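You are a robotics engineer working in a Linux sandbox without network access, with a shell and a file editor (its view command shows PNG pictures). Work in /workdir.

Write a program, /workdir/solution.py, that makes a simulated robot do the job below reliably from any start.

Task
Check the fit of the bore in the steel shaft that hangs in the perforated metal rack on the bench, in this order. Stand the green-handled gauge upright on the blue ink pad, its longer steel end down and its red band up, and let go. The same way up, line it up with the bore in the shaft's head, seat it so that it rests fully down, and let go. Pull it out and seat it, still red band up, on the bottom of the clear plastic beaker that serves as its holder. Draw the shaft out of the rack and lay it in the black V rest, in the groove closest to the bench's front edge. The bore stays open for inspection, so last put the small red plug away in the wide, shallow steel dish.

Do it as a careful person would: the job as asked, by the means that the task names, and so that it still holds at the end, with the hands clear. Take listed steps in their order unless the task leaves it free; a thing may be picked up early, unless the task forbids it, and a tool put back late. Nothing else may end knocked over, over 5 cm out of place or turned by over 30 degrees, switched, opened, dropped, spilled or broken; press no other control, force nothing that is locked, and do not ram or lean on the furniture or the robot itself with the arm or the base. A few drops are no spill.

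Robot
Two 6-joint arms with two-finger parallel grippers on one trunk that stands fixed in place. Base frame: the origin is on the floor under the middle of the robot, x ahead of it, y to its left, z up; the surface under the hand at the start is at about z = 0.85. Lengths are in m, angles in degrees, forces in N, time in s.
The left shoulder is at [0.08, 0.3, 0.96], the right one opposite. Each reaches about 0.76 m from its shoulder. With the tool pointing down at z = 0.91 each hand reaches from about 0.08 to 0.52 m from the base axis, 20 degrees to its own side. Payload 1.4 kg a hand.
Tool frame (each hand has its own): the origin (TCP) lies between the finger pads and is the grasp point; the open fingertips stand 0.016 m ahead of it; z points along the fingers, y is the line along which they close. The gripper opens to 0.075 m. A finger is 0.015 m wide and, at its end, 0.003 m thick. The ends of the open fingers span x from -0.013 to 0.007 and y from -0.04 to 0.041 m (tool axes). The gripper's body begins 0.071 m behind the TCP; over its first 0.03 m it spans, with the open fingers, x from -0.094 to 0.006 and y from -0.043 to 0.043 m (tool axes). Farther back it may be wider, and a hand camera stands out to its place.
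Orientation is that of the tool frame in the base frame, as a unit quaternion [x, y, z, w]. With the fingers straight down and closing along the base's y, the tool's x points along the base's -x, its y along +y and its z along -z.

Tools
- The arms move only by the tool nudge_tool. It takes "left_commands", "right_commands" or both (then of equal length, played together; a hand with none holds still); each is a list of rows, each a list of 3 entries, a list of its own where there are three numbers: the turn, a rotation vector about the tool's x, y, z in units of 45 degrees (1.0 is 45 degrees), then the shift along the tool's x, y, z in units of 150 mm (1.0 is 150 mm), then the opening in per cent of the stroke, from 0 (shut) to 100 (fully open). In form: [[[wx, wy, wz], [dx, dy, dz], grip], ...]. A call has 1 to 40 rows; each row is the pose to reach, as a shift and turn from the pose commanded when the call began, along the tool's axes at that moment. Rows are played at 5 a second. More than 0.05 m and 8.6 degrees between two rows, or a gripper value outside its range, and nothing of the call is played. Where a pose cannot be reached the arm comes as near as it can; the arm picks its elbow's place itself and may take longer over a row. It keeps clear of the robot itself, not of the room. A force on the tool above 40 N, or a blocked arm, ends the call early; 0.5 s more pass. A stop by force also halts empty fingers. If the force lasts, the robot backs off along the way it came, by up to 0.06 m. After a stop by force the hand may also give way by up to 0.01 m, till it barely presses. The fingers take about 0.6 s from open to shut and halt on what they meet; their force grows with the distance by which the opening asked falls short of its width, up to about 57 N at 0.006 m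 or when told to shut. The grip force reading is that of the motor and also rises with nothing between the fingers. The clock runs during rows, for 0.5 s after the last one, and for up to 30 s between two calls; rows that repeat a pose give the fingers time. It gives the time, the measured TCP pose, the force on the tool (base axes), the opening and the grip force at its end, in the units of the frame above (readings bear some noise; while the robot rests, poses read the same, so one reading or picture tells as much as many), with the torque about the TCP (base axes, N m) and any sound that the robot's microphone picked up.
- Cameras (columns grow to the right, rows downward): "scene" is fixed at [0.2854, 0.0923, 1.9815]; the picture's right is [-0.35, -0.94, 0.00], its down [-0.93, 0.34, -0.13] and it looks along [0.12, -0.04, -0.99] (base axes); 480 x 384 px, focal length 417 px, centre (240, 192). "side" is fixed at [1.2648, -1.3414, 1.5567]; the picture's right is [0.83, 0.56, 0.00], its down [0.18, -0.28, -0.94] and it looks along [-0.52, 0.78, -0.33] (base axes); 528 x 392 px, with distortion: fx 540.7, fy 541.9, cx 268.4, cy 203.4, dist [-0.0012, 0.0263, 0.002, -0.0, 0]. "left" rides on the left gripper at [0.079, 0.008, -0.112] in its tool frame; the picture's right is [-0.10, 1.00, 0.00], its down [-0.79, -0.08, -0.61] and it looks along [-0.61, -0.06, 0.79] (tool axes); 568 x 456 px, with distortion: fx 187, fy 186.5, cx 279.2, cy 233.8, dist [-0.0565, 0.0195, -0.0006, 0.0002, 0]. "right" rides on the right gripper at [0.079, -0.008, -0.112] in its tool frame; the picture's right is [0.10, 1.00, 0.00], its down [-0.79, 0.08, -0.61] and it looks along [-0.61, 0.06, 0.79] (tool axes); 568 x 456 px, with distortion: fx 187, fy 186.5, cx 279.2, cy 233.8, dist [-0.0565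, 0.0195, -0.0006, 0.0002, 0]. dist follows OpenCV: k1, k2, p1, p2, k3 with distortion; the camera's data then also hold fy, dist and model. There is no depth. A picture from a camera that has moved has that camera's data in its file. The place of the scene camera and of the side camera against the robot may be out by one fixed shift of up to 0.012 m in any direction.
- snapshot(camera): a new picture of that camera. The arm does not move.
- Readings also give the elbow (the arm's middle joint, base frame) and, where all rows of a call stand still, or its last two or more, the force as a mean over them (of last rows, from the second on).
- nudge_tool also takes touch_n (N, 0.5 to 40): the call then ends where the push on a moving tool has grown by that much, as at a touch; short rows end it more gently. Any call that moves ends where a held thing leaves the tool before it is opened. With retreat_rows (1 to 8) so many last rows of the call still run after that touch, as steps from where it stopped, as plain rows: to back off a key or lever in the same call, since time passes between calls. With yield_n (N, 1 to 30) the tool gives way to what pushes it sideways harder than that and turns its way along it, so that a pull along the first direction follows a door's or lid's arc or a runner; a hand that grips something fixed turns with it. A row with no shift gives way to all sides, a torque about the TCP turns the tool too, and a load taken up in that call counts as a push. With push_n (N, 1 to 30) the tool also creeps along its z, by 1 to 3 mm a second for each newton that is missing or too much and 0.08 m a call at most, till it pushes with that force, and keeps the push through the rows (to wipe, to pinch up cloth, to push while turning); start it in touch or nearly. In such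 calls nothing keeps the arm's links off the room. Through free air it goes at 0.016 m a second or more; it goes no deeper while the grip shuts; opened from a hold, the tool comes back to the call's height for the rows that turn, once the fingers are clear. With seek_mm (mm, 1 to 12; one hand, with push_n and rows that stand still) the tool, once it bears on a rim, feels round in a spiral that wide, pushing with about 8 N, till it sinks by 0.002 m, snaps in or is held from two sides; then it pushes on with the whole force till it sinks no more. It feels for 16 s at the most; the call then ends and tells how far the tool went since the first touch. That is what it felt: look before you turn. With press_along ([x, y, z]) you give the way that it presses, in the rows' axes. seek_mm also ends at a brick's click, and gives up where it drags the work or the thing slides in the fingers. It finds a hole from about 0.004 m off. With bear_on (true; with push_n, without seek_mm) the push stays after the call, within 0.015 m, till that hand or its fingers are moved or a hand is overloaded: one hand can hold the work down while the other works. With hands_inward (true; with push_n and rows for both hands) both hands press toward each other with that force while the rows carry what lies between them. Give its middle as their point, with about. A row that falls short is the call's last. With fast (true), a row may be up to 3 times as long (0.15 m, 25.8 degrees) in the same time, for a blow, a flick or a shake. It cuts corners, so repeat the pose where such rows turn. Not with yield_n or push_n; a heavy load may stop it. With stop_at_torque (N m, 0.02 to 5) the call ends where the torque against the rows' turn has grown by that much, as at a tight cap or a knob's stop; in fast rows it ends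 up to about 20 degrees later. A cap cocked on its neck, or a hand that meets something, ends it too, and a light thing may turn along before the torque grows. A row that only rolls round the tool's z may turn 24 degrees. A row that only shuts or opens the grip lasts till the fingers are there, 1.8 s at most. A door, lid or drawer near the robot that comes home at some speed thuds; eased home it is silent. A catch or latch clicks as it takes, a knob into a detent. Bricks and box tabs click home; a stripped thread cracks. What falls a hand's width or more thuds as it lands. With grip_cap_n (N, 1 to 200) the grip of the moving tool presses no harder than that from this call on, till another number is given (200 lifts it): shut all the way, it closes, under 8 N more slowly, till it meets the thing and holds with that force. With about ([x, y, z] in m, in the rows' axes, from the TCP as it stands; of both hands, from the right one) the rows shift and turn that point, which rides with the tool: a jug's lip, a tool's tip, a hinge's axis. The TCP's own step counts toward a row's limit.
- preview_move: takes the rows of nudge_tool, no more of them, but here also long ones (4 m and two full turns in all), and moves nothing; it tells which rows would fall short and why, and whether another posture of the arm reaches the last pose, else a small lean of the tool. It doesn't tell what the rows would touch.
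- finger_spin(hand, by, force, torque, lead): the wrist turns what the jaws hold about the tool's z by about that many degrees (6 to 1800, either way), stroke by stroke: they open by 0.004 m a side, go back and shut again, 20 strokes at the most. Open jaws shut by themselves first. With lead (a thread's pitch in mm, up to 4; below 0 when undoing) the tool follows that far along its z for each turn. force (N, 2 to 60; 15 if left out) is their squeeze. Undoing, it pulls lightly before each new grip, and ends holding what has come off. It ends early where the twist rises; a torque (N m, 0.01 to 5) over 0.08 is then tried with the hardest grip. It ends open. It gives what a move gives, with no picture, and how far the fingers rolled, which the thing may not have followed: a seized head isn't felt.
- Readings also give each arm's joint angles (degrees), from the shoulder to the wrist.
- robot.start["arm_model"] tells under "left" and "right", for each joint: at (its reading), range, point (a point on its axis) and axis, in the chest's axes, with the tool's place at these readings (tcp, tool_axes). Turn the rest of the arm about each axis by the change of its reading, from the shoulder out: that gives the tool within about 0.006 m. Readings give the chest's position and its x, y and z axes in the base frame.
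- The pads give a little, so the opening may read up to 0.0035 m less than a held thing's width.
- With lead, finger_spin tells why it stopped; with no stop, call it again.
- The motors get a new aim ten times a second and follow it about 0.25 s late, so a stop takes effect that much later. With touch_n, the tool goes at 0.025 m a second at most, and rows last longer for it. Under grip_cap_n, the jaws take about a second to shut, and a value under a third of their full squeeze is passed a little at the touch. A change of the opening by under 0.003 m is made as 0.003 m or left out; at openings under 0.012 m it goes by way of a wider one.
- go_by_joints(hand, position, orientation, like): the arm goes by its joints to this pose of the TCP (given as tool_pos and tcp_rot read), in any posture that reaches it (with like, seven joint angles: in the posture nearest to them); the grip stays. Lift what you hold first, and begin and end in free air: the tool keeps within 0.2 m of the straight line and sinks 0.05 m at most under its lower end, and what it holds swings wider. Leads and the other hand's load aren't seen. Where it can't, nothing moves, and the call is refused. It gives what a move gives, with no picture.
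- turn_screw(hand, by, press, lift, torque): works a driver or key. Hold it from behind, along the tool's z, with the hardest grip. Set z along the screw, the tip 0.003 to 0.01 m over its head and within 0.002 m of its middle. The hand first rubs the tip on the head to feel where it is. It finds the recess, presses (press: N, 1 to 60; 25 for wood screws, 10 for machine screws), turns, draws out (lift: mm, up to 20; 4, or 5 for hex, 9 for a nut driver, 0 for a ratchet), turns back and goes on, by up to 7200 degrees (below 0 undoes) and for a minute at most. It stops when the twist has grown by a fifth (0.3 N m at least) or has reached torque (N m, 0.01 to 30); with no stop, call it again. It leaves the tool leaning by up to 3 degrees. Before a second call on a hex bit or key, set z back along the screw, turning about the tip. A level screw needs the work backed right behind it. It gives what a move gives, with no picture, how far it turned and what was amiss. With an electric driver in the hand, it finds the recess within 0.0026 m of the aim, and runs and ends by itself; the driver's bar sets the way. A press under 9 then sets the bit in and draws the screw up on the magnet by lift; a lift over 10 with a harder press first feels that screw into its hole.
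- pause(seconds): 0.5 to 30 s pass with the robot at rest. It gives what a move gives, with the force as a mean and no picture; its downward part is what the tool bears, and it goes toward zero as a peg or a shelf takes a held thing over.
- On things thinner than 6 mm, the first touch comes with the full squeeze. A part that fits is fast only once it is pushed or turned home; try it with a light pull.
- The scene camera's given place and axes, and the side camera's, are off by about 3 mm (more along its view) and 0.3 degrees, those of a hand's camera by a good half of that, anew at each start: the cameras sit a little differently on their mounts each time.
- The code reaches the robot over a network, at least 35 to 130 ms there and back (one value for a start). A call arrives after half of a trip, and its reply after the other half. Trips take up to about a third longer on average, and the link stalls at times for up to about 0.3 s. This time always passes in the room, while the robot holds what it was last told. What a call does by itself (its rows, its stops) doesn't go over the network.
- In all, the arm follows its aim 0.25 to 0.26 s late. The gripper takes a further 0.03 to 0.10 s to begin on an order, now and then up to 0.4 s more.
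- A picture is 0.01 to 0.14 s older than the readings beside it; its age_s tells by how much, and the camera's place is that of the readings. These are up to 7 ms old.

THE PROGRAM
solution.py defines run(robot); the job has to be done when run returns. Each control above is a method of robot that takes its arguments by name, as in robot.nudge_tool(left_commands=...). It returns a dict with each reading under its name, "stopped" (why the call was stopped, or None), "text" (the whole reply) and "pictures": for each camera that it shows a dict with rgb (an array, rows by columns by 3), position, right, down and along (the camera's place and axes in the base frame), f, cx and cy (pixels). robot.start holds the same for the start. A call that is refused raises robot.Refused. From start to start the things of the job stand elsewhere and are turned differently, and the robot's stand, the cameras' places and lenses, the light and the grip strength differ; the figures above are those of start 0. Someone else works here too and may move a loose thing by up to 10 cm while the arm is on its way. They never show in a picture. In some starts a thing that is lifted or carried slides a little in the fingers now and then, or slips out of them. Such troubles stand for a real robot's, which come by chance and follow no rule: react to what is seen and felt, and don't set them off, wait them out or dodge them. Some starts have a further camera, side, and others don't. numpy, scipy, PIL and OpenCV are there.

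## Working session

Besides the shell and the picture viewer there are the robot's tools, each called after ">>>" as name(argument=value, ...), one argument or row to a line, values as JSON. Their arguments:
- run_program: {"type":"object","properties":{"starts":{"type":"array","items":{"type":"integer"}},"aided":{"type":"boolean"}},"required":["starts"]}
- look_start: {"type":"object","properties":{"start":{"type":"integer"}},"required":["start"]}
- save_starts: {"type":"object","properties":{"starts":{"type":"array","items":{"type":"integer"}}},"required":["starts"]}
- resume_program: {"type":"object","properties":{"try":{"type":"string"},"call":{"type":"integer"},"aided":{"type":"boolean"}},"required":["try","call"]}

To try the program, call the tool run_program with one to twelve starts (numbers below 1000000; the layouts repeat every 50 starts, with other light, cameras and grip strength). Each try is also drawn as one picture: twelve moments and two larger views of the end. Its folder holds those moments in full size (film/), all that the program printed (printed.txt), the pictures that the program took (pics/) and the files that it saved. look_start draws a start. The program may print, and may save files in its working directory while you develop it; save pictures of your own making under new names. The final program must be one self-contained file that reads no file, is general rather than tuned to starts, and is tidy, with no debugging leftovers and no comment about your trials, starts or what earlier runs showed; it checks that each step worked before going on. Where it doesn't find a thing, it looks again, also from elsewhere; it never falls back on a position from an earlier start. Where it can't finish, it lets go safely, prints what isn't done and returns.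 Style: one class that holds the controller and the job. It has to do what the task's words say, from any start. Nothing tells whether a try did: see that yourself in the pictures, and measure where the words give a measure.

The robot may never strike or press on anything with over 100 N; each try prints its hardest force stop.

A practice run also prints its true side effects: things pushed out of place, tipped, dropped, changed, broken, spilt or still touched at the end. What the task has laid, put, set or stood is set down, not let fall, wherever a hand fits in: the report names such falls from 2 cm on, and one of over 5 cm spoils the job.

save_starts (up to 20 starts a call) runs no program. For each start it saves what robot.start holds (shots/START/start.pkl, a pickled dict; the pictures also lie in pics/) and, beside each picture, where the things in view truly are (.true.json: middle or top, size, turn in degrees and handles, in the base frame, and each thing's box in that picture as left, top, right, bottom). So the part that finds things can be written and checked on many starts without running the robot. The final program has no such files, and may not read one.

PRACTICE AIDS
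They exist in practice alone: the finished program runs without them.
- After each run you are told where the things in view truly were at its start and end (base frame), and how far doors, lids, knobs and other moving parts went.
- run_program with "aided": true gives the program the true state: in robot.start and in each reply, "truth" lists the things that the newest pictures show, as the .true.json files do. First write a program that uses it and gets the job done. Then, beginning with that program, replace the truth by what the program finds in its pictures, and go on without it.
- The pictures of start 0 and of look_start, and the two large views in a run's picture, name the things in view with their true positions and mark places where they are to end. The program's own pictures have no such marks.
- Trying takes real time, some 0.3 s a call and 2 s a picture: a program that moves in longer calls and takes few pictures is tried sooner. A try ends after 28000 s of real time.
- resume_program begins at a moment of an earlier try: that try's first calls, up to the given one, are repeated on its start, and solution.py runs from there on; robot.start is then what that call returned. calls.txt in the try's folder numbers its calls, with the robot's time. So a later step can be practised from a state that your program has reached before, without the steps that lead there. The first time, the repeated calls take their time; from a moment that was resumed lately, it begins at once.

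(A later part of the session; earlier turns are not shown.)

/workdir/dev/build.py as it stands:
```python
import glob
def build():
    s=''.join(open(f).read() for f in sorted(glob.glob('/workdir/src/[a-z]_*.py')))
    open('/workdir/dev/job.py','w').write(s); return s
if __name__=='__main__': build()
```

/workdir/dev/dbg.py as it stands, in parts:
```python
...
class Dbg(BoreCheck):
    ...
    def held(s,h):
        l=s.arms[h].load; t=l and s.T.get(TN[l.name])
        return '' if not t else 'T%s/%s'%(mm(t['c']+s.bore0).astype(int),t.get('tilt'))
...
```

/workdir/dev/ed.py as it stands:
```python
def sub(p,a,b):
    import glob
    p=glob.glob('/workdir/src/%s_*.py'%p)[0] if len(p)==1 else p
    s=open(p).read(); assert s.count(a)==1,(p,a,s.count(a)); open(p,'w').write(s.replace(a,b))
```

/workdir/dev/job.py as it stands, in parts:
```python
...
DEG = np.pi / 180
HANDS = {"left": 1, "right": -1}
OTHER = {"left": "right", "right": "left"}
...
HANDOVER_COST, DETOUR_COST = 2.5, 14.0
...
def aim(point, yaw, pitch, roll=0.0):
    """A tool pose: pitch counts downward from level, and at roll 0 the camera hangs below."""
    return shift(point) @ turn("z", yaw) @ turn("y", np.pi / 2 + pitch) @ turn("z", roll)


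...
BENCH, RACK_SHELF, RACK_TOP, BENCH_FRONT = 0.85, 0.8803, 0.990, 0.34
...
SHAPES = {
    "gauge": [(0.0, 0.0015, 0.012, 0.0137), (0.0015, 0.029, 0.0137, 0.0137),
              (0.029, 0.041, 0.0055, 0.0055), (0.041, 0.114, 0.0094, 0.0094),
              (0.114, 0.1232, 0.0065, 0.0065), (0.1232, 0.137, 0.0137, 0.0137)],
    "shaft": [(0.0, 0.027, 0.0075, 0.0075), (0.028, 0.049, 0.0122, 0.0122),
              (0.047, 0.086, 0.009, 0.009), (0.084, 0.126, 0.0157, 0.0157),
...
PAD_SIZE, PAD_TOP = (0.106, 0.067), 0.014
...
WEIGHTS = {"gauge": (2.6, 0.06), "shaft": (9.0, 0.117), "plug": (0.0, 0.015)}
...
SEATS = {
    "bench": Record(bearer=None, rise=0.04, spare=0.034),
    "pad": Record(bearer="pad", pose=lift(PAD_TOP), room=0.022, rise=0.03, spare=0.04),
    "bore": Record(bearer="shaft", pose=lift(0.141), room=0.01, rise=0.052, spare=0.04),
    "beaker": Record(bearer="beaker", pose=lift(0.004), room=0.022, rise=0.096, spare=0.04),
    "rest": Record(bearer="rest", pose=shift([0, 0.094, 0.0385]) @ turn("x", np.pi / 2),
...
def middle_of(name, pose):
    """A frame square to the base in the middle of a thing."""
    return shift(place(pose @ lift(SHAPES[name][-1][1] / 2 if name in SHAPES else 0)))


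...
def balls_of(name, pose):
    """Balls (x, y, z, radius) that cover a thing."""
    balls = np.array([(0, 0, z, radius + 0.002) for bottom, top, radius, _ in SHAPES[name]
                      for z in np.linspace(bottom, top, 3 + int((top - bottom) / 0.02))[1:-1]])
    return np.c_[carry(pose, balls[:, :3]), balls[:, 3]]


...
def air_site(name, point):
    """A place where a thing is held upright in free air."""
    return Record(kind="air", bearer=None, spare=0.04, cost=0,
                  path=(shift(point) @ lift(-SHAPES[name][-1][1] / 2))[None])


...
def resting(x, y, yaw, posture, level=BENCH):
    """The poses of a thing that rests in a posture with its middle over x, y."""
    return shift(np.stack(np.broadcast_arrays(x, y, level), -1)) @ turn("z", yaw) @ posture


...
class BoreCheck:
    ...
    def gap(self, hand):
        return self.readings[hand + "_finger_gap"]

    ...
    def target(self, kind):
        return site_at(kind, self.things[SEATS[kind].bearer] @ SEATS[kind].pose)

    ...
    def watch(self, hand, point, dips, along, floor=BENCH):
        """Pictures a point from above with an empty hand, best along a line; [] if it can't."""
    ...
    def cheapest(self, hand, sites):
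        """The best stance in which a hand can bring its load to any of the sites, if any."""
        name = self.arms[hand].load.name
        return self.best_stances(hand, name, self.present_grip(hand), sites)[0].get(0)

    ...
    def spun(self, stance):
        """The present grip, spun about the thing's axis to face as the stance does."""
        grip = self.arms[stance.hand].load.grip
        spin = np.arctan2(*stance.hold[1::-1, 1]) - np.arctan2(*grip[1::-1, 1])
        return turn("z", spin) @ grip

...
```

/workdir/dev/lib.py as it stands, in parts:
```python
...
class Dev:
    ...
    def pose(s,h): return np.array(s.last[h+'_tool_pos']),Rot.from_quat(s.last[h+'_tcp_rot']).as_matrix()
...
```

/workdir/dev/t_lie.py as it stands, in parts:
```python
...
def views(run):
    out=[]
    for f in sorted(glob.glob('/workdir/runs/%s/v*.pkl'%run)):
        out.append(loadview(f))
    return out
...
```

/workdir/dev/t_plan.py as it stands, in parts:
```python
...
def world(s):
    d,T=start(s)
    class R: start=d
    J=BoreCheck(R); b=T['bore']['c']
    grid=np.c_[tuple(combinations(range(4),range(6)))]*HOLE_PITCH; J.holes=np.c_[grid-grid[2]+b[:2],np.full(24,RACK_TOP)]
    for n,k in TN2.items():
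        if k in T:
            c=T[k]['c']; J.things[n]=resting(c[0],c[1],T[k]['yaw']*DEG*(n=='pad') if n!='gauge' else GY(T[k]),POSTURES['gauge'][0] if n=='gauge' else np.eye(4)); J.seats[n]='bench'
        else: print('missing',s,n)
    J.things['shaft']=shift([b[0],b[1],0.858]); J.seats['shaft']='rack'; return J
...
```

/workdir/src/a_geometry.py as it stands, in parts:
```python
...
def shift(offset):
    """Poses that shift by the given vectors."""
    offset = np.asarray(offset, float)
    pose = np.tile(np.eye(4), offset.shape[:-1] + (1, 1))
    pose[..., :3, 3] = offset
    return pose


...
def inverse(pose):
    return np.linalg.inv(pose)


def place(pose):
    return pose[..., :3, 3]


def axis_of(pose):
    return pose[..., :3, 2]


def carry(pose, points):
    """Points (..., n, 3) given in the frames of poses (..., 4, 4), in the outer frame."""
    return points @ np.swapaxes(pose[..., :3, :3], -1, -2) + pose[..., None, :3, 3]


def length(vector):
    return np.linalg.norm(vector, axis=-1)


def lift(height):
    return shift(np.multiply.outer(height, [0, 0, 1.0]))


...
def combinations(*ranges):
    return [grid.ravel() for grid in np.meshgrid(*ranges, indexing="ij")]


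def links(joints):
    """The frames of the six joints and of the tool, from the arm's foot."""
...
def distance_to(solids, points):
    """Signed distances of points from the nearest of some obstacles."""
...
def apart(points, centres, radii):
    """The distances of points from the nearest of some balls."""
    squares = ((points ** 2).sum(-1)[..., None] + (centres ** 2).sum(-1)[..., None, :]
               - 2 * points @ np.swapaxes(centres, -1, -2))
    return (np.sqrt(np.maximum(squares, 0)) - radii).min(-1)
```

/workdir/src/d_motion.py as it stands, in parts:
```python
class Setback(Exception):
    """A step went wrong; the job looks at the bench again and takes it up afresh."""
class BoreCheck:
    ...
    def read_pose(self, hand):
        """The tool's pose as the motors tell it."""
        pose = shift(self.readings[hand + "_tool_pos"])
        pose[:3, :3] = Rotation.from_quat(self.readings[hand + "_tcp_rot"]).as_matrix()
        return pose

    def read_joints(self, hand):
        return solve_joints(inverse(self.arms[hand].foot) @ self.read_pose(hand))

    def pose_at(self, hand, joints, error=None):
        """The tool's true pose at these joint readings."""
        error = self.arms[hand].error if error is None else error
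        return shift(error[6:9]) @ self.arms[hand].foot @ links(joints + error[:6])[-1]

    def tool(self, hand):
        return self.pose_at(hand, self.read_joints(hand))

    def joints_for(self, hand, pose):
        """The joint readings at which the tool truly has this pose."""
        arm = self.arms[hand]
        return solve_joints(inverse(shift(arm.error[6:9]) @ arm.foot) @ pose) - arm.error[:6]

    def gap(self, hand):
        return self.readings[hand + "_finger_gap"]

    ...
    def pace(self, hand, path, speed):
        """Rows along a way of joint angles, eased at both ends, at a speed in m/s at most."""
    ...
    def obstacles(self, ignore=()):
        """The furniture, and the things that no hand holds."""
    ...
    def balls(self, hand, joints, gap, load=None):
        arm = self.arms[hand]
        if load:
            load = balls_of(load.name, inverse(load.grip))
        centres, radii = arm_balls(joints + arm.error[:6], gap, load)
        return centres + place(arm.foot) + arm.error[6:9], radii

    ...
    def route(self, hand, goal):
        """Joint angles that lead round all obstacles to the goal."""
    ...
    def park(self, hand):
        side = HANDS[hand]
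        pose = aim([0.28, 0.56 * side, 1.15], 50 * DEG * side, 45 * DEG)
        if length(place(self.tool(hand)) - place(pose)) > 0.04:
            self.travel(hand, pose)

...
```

View /workdir/start0/pics/000_scene.png

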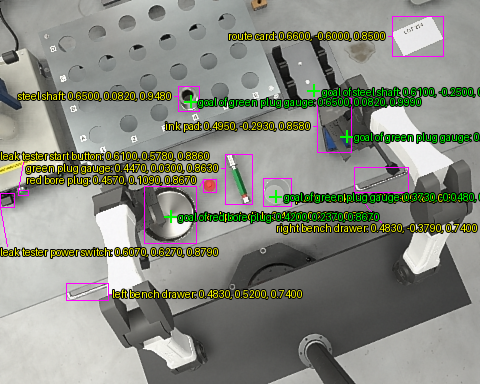

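```bash
cd /workdir/dev; cat > /tmp/e.py <<'EOF'
from ed import sub
# 1 two side views
sub('g','''        """Pictures of a point over the shaft from different sides, each fixed on the shaft."""''','''        """Two pictures of a point over the shaft from different sides, each fixed on the shaft."""''')
sub('g','''            raise Setback("the shaft's head isn't seen")
        return views
''','''            raise Setback("the shaft's head isn't seen")
        return views[-2:]
''')
# 2 line of sight
sub('e','''        merit = np.abs(axis_of(aim(point, yaw, 0)) @ along) / length(along) - 2 * far
''','''        rays = carry(aim(point, yaw, dip), place(lift(-np.linspace(0.05, far, 8).T)))
        hidden = apart(rays, *self.resting_balls(OTHER[hand])).min(1) < 0.012
        merit = (np.abs(axis_of(aim(point, yaw, 0)) @ along) / length(along) - 2 * far - hidden
                 + 0.03 * self.setbacks * self.random.random(len(far)))
''')
sub('d','''    def clearance(self, hand,''','''    def resting_balls(self, hand, laden=False):
        """The balls that cover an arm where it is now."""
        load = self.arms[hand].load if laden else None
        return self.balls(hand, self.read_joints(hand), self.gap(hand), load)

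    def clearance(self, hand,''')
sub('d','''            arm = self.arms[OTHER[hand]]
            others, sizes = self.balls(OTHER[hand], self.read_joints(OTHER[hand]),
                                       self.gap(OTHER[hand]), arm.load if other == "laden" else None)
            room = np.minimum(room, apart(centres, others, sizes))
''','''            others = self.resting_balls(OTHER[hand], other == "laden")
            room = np.minimum(room, apart(centres, *others))
''')
sub('d','''            centres, radii = self.balls(hand, self.read_joints(hand), self.gap(hand))
            depths''','''            centres, radii = self.resting_balls(hand)
            depths''')
# 3 measure_load
sub('g','''            self.things[name] = tool @ inverse(load.grip)
            side = self.watch(other, place(middle_of(name, self.things[name])), (15, 25, 40),
                              tool[:3, 1])
            self.park(other)
''','''            guess = self.things[name]
            side = self.watch(other, place(middle_of(name, guess)), (15, 25, 40), tool[:3, 1])
            self.park(other)
            self.things[name] = guess
''')
# 4 costs
sub('f','''        cost = (site.cost + (8 * DEG / np.maximum(spare - 1.5 * DEG, 0.2 * spare)) ** 2
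                + (swing / (30 * DEG)) ** 2 + (poses[1, :, 2, 1] / 0.5) ** 2
                + 0.3 * (joints[1, :, 4] / (60 * DEG)) ** 2)
''','''        lever = length((place(poses[1]) - place(site.path[0] @ lift(WEIGHTS[name][1])))[:, :2])
        way = length((joints[-1] - self.arms[hand].aim)[:, 3:]) * grips.held[number]
        cost = (site.cost + (8 * DEG / np.maximum(spare - 1.5 * DEG, 0.2 * spare)) ** 2
                + (swing / (30 * DEG)) ** 2 + (poses[1, :, 2, 1] / 0.5) ** 2 + (lever / 0.048) ** 4
                + 0.3 * (joints[1, :, 4] / (60 * DEG)) ** 2 + 0.4 * (way / (90 * DEG)) ** 2)
''')
# 5 air sites over the bench
sub('a','''# Where a thing may change hands; what that, or putting it down, costs against an awkward grip.
HANDOVER_POINTS = [(0.44, 0.0, 1.1), (0.42, 0.1, 1.08), (0.42, -0.1, 1.08), (0.38, 0.0, 1.04)]
''','''# Where a thing may change hands or wait, with x counted from the bench's front edge, and what
# changing hands, or putting it down on the way, costs against an awkward grip.
HANDOVER_POINTS = [(0.15, 0.0, 1.08), (0.13, 0.1, 1.06), (0.13, -0.1, 1.06), (0.1, 0.0, 1.02),
                   (0.07, 0.0, 1.1)]
WAITING_POINTS = [(x, y, 1.08) for x in (0.06, 0.12, 0.17) for y in (0.56, 0.62)]
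''')
sub('b','''def air_site(name, point):
    """A place where a thing is held upright in free air."""
    return Record(kind="air", bearer=None, spare=0.04, cost=0,
                  path=(shift(point) @ lift(-SHAPES[name][-1][1] / 2))[None])


''','')
sub('f','''    def plan(self, name, targets):''','''    def air_sites(self, name, points):
        """Places over the bench where a thing can be held upright, clear of everything."""
        poses = shift(np.add(points, [self.edge, 0, -SHAPES[name][-1][1] / 2]))
        centres = carry(poses, balls_of(name, np.eye(4))[:, :3])
        room = distance_to(self.obstacles(ignore=[name]), centres).min(1)
        return [Record(kind="air", bearer=None, spare=0.04, path=pose[None],
                       cost=(0.07 / (pose[0, 3] - self.edge)) ** 2) for pose in poses[room > 0.045]]

    def plan(self, name, targets):''')
sub('f','''        for point in HANDOVER_POINTS if costs[0].min() + costs[1].min() < bound else ():
            site = air_site(name, point)
''','''        if costs[0].min() + costs[1].min() >= bound:
            return
        for site in self.air_sites(name, HANDOVER_POINTS):
''')
sub('f','''        edge = self.holes[0, 0] - BENCH_FRONT
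''','')
sub('f','''            x, y, yaw = combinations(edge + np.arange(0.06, 0.26, 0.03), np.arange(-15, 16) * 0.03,
                                     np.arange(1 if posture[2, 2] > 0.5 else 4) * 90 * DEG)
            poses = resting(x, y, yaw, posture)
''','''            x, y, yaw = combinations(*FREE_SPOTS, np.arange(1 if posture[2, 2] > 0.5 else 4))
            x += self.edge
            poses = resting(x, y, yaw * 90 * DEG, posture)
''')
sub('f','points[..., 0] - edge)','points[..., 0] - self.edge)')
sub('a','''HANDOVER_COST, DETOUR_COST''','''FREE_SPOTS = np.arange(0.07, 0.26, 0.03), np.arange(-15, 16) * 0.03
HANDOVER_COST, DETOUR_COST''')
sub('a','''# Where a thing may change hands or wait, with x counted from the bench's front edge, and what
# changing hands, or putting it down on the way, costs against an awkward grip.''','''# Where a thing may change hands, wait or be put down, with x counted from the bench's front
# edge, and what changing hands or putting it down costs against an awkward grip.''')
sub('g','''        x, y, yaw = combinations(self.holes[0, 0] - BENCH_FRONT + np.arange(0.1, 0.26, 0.03),
                                 np.arange(-15, 16) * 0.03, np.arange(0, 360, 20) * DEG)
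''','''        x, y, yaw = combinations(*FREE_SPOTS, np.arange(0, 360, 20) * DEG)
''')
sub('g','''        poses = resting(x, y, yaw, pose)
''','''        poses = resting(self.edge + x + 0.03, y, yaw, pose)
''')
sub('g','''            stance = self.cheapest(hand, [air_site(arm.load.name, [x, y * HANDS[hand], 1.08])
                                          for x in (0.36, 0.42, 0.48) for y in (0.6, 0.66)])
''','''            stance = self.cheapest(hand, self.air_sites(
                arm.load.name, np.multiply(WAITING_POINTS, [1, HANDS[hand], 1])))
''')
sub('d','''        self.holes = None
''','''        self.holes = self.edge = None
''')
sub('e','''        self.holes, self.scene_fix = holes, pose @ inverse(view.pose)
''','''        self.holes, self.scene_fix = holes, pose @ inverse(view.pose)
        self.edge = holes[0, 0] - BENCH_FRONT
''')
# 6 seat tolerances
sub('b','''# Where things rest: what bears them, their pose on it, how far they may be off it, how far
# they rise to come clear, and how much wider than the thing the fingers open there.''','''# Where things rest: what bears them, their pose on it, how far they may be off that (across, in
# height, in tilt), how far they rise to come clear, and how much wider the fingers open there.''')
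sub('b','''    "pad": Record(bearer="pad", pose=lift(PAD_TOP), room=0.022, rise=0.03, spare=0.04),
    "bore": Record(bearer="shaft", pose=lift(0.141), room=0.01, rise=0.052, spare=0.04),
    "beaker": Record(bearer="beaker", pose=lift(0.004), room=0.022, rise=0.096, spare=0.04),
''','''    "pad": Record(bearer="pad", pose=lift(PAD_TOP), room=(0.022, 0.012, 16), rise=0.03, spare=0.04),
    "bore": Record(bearer="shaft", pose=lift(0.141), room=(0.01, 0.008, 16), rise=0.052,
                   spare=0.04),
    "beaker": Record(bearer="beaker", pose=lift(0.004), room=(0.022, 0.012, 20), rise=0.096,
                     spare=0.04),
''')
sub('b','''room=0.02, rise=0.045, spare=0.016)''','''room=(0.02, 0.009, 16), rise=0.045, spare=0.016)''')
sub('b','''pose=lift(0.014), room=0.06, rise=0.045, spare=0.02),''','''pose=lift(0.014), room=(0.06, 0.04, 181), rise=0.045,
                   spare=0.02),''')
sub('e','''            level = abs(offset[2]) < 0.008 and axis_of(pose) @ axis_of(seat) > np.cos(16 * DEG)
            if length(offset[:2]) < SEATS[kind].room and (level or kind == "dish"):
''','''            tilt = np.arccos(np.clip(axis_of(pose) @ axis_of(seat), -1, 1)) / DEG
            if np.less([length(offset[:2]), abs(offset[2]), tilt], SEATS[kind].room).all():
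''')
EOF
PYTHONPATH=. python /tmp/e.py && python build.py; sed -i 's/np.full(24,RACK_TOP)\]$/np.full(24,RACK_TOP)]; J.edge=J.holes[0,0]-BENCH_FRONT/' t_plan.py; grep -n "J.edge" t_plan.py; export OMP_NUM_THREADS=1; (timeout 570 python t_plan.py "range(0,25)" > /tmp/p1.txt 2>&1 &) ; timeout 570 python t_plan.py "range(25,50)" > /tmp/p2.txt 2>&1; sleep 5; cat /tmp/p1.txt /tmp/p2.txt | wc -l; cat sum_plan.py
```

```text
9:    grid=np.c_[tuple(combinations(range(4),range(6)))]*HOLE_PITCH; J.holes=np.c_[grid-grid[2]+b[:2],np.full(24,RACK_TOP)]; J.edge=J.holes[0,0]-BENCH_FRONT
252
import re,numpy as np
L=[l for l in open('/tmp/p.txt') if l.startswith('   ')]
for k in range(5):
    R=L[k::5]; c=np.array([float(l.split()[0]) for l in R]); print(k,'air',sum('air' in l for l in R),np.percentile(c[np.isfinite(c)],[0,50,90,100]))
    for i in np.argsort(-c)[:4]: print('    ',i,R[i].rstrip())
```

```bash
cd /workdir/dev; cat > sum_plan.py <<'EOF'
import re,numpy as np
A=[l for f in('/tmp/p1.txt','/tmp/p2.txt') for l in open(f)]
print(''.join(l for l in A if l[0]=='#'))
L=[l for l in A if l[0]!='#']
for k in range(5):
    R=L[k::5]; c=np.array([float(l.split()[2][1:]) for l in R]); print(k,'air',sum('air' in l for l in R),np.percentile(c[np.isfinite(c)],[0,50,90,100]))
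    for i in np.argsort(-c)[:4]: print('    ',re.sub(' +',' ',R[i].rstrip()))
EOF
python sum_plan.py
```

```text
#  relay? 3.3+14.4 vs 32.4 r:bench  g 19 l  42 p 42 s10 r15 | r:bench  g 19 l  42 p 42 s50 r15 [540.   0. 850.] 20.6s
#  relay? 15.0+14.4 vs inf r:bench  g 23 l  38 p 38 s 5 r 9 | r:bench  g 23 l  38 p 38 s44 r 9 [540.  60. 850.] 22.6s

0 air 3 [ 4.    4.1   4.64 10.5 ]
     16 g c10.5 l:bench g 61 l 160 p 70 s36 r11 | l:air g 61 l 160 p 20 s 9 r86 | r:air g126 l 20 p 20 s41 r27 | r:pad g126 l 20 p 20 s21 r72
     19 g c9.7 l:bench g 61 l 160 p 70 s36 r12 | l:air g 61 l 160 p 20 s13 r40 | r:air g128 l 40 p 40 s43 r44 | r:pad g128 l 40 p 40 s31 r84
     39 g c9.5 l:bench g 61 l 160 p 70 s36 r12 | l:air g 61 l 160 p 20 s13 r40 | r:air g128 l 40 p 40 s43 r44 | r:pad g128 l 40 p 40 s44 r105
     11 g c5.2 r:bench g 76 l 160 p 70 s37 r 9 | r:pad g 76 l 160 p 20 s18 r28
1 air 15 [1.8  3.4  7.83 8.1 ]
     14 g c8.1 r:pad g128 l 40 p 40 s55 r105 | r:air g128 l 40 p 40 s26 r74 | l:air g 67 l 0 p -0 s40 r46 | l:bore g 67 l 0 p -0 s26 r33
     26 g c8.1 r:pad g128 l 40 p 40 s57 r104 | r:air g128 l 40 p 40 s26 r73 | l:air g 67 l 0 p -0 s40 r46 | l:bore g 67 l 0 p -0 s26 r33
     43 g c8.1 r:pad g128 l 40 p 40 s55 r105 | r:air g128 l 40 p 40 s26 r74 | l:air g 67 l 0 p -0 s40 r46 | l:bore g 67 l 0 p -0 s26 r33
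     38 g c8.1 r:pad g126 l 30 p 30 s37 r99 | r:air g126 l 30 p 30 s34 r74 | l:air g 51 l -10 p-10 s22 r51 | l:bore g 51 l -10 p-10 s10 r20
2 air 4 [1.7  2.3  5.13 8.1 ]
     47 g c8.1 l:bore g 51 l -10 p-10 s10 r20 | l:air g 51 l -10 p-10 s22 r50 | r:air g126 l 30 p 30 s34 r74 | r:beaker g126 l 30 p 30 s44 r53
     38 g c8.1 l:bore g 51 l -10 p-10 s10 r20 | l:air g 51 l -10 p-10 s22 r51 | r:air g126 l 30 p 30 s34 r74 | r:beaker g126 l 30 p 30 s40 r59
     12 g c7.1 l:bore g 66 l -10 p-10 s18 r27 | l:air g 66 l -10 p-10 s22 r36 | r:air g126 l 30 p 30 s46 r82 | r:beaker g126 l 30 p 30 s46 r59
     15 g c7.1 l:bore g 66 l -10 p-10 s18 r27 | l:air g 66 l -10 p-10 s21 r42 | r:air g128 l 40 p 40 s27 r72 | r:beaker g128 l 40 p 40 s40 r66
3 air 49 [ 8.3   9.1  10.24 12.1 ]
     28 s cinf rest NONE
     40 s c12.1 l:rack g161 l 10 p 10 s19 r28 | l:air g161 l 10 p 10 s38 r71 | r:air g 94 l 10 p 10 s47 r74 | r:rest g 94 l 10 p 51 s22 r15
     47 s c12.0 l:rack g161 l 0 p -0 s10 r21 | l:air g161 l 0 p -0 s39 r95 | r:air g 92 l -10 p-10 s26 r28 | r:rest g 92 l -10 p 44 s19 r21
     43 s c11.9 l:rack g162 l 10 p 10 s29 r29 | l:air g162 l 10 p 10 s30 r76 | r:air g 98 l 140 p 40 s10 r75 | r:rest g 98 l 140 p 37 s20 r15
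4 air 0 [1.5  1.7  2.31 7.5 ]
     17 p c7.5 l:bench g 19 l 42 p 42 s43 r 6 | l:dish g 19 l 42 p 42 s41 r17
     42 p c7.5 l:bench g 16 l 42 p 42 s33 r 6 | l:dish g 16 l 42 p 42 s22 r16
     49 p c7.2 r:bench g 21 l 38 p 38 s11 r 7 | r:dish g 21 l 38 p 38 s15 r15
     15 p c2.4 l:bench g 19 l 42 p 42 s18 r13 | l:dish g 19 l 42 p 42 s42 r17
```

```bash
cd /workdir/dev; cat > t_route.py <<'EOF'
from t_plan import *
for s in eval(sys.argv[1]):
    J=world(s); th=J.things; out=[]
    for h,side in HANDS.items():
        J.readings=dict(J.readings)
    def put(h,q):
        p=J.arms[h].foot@links(q)[-1]; J.readings[h+'_tool_pos']=place(p); J.readings[h+'_tcp_rot']=Rotation.from_matrix(p[:3,:3]).as_quat(); J.arms[h].aim=q
    def park(h): put(h,J.joints_for(h,aim([0.28,0.56*HANDS[h],1.15],50*DEG*HANDS[h],45*DEG)))
    for name,kind,_ in STEPS:
        for h in HANDS: park(h)
        tg=J.target(kind); c,P=J.plan(name,[tg])
        if P is None: break
        for a,b in zip(P[::2],P[1::2]):
            h=a.hand; put(h,J.joints_for(h,a.site.path[-1]@a.hold)); J.arms[h].load=Record(name=name,grip=a.hold,width=a.width,lean=a.lean,source=a.site)
            J.readings[h+'_finger_gap']=a.width
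            b2=J.cheapest(h,[b.site]) if b.site.kind!='air' else b
            try:
                R=J.route(h,J.joints_for(h,b2.site.path[-1]@J.spun(b2))); Q=J.pace(h,R,0.1); X=J.pose_at(h,Q)@inverse(a.hold)@lift(0.06)
                x=X[:,0,3]-J.edge; out.append('%s>%s n%d x%d/%d z%d'%(a.site.kind[:4],b.site.kind[:4],len(Q),1e3*min(x[0],x[-1]),1e3*x.min(),1e3*(X[:,2,3].max()-BENCH)))
            except Setback as e: out.append(str(e))
            J.arms[h].load=None; park(h)
        th[name]=tg.path[0]; J.seats[name]=kind
    print(s,' '.join(out),flush=True)
EOF
export OMP_NUM_THREADS=1; (timeout 400 python t_route.py "range(0,20,2)" > /tmp/r1.txt 2>&1 &) ; timeout 400 python t_route.py "range(31,50,2)" > /tmp/r2.txt 2>&1; sleep 8; cat /tmp/r1.txt /tmp/r2.txt
```

```text
0 benc>pad n31 x147/147 z132 pad>bore n26 x152/152 z263 bore>beak n21 x62/62 z280 rack>air n13 x149/149 z234 air>rest n36 x152/152 z199 benc>dish n10 x109/109 z137
2 benc>pad n33 x131/131 z173 pad>air n15 x130/130 z201 air>bore n16 x135/135 z272 bore>beak n16 x170/170 z267 rack>air n13 x129/129 z238 air>rest n35 x133/133 z193 benc>dish n14 x143/143 z137
4 benc>pad n28 x146/146 z133 pad>bore n27 x164/164 z278 bore>beak n21 x74/74 z281 rack>air n13 x130/130 z228 air>rest n36 x134/134 z220 benc>dish n13 x86/86 z136
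6 benc>pad n29 x146/146 z178 pad>air n17 x130/130 z201 air>bore n16 x135/135 z272 bore>beak n16 x209/209 z266 rack>air n13 x129/129 z238 air>rest n35 x134/134 z208 benc>dish n14 x204/204 z140
8 benc>pad n35 x147/147 z189 pad>bore n27 x218/218 z261 bore>beak n20 x218/218 z317 rack>air n11 x149/149 z226 air>rest n35 x153/153 z232 benc>dish n14 x79/79 z136
10 benc>pad n31 x147/147 z162 pad>bore n23 x196/196 z316 bore>beak n14 x209/209 z261 rack>air n13 x149/149 z231 air>rest n35 x152/152 z231 benc>dish n12 x68/68 z136
12 benc>pad n30 x146/146 z159 pad>air n17 x130/130 z201 air>bore n15 x135/135 z274 bore>air n15 x129/129 z265 air>beak n9 x134/134 z200 rack>air n11 x149/149 z229 air>rest n32 x154/154 z235 benc>dish n17 x157/157 z139
14 benc>pad n33 x147/147 z154 pad>air n16 x130/130 z201 air>bore n17 x135/135 z271 bore>beak n15 x193/193 z265 rack>air n12 x150/150 z220 air>rest n32 x153/153 z237 benc>dish n17 x125/125 z137
16 benc>air n26 x130/117 z201 air>pad n24 x117/117 z200 pad>bore n29 x121/121 z261 bore>beak n17 x170/170 z282 rack>air n14 x130/130 z234 air>rest n37 x133/133 z214 benc>dish n11 x105/105 z137
18 benc>pad n32 x111/111 z119 pad>bore n31 x117/117 z262 bore>beak n24 x90/90 z299 rack>air n13 x149/149 z234 air>rest n35 x154/154 z210 benc>dish n15 x197/197 z148
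31 benc>pad n32 x135/135 z173 pad>bore n26 x139/139 z261 bore>beak n15 x192/192 z264 rack>air n12 x150/150 z225 air>rest n31 x152/152 z280 benc>dish n16 x92/92 z144
33 benc>pad n28 x98/98 z165 pad>bore n27 x102/102 z261 bore>beak n22 x55/55 z280 rack>air n13 x149/149 z234 air>rest n36 x152/152 z199 benc>dish n17 x184/184 z152
35 benc>pad n34 x148/148 z139 pad>bore n30 x170/170 z262 bore>beak n18 x169/169 z274 rack>air n12 x149/149 z230 air>rest n36 x153/153 z212 benc>dish n17 x119/119 z145
37 benc>pad n31 x106/106 z129 pad>air n28 x110/110 z201 air>bore n15 x136/136 z276 bore>beak n20 x84/84 z266 rack>air n12 x130/130 z230 air>rest n33 x134/134 z241 benc>dish n18 x103/103 z139
39 benc>air n25 x99/95 z161 air>pad n23 x102/102 z243 pad>air n14 x130/130 z201 air>bore n19 x135/135 z261 bore>beak n22 x119/119 z267 rack>air n14 x130/130 z242 air>rest n39 x132/132 z213 benc>dish n16 x128/128 z156
41 benc>pad n30 x146/146 z164 pad>bore n28 x189/189 z271 bore>beak n20 x122/122 z261 rack>air n11 x149/149 z226 air>rest n33 x153/153 z221 benc>dish n11 x149/149 z146
43 benc>pad n32 x146/146 z175 pad>air n16 x130/130 z201 air>bore n17 x135/135 z271 bore>beak n19 x230/230 z260 rack>air n17 x100/100 z237 air>rest n50 x101/101 z205 benc>dish n16 x95/95 z135
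45 benc>pad n33 x147/147 z148 pad>bore n30 x162/162 z265 bore>beak n17 x217/217 z282 rack>air n13 x149/149 z231 air>rest n35 x152/152 z199 benc>dish n16 x82/82 z135
47 benc>pad n35 x38/38 z142 pad>air n19 x42/42 z201 air>bore n16 x135/135 z261 bore>air n16 x129/129 z264 air>beak n8 x79/79 z201 rack>air n13 x129/129 z242 air>rest n35 x134/134 z249
49 benc>pad n36 x147/147 z164 pad>bore n28 x230/230 z272 bore>beak n16 x215/215 z280 rack>air n13 x149/149 z231 air>rest n34 x152/152 z228 benc>dish n21 x97/97 z146
```

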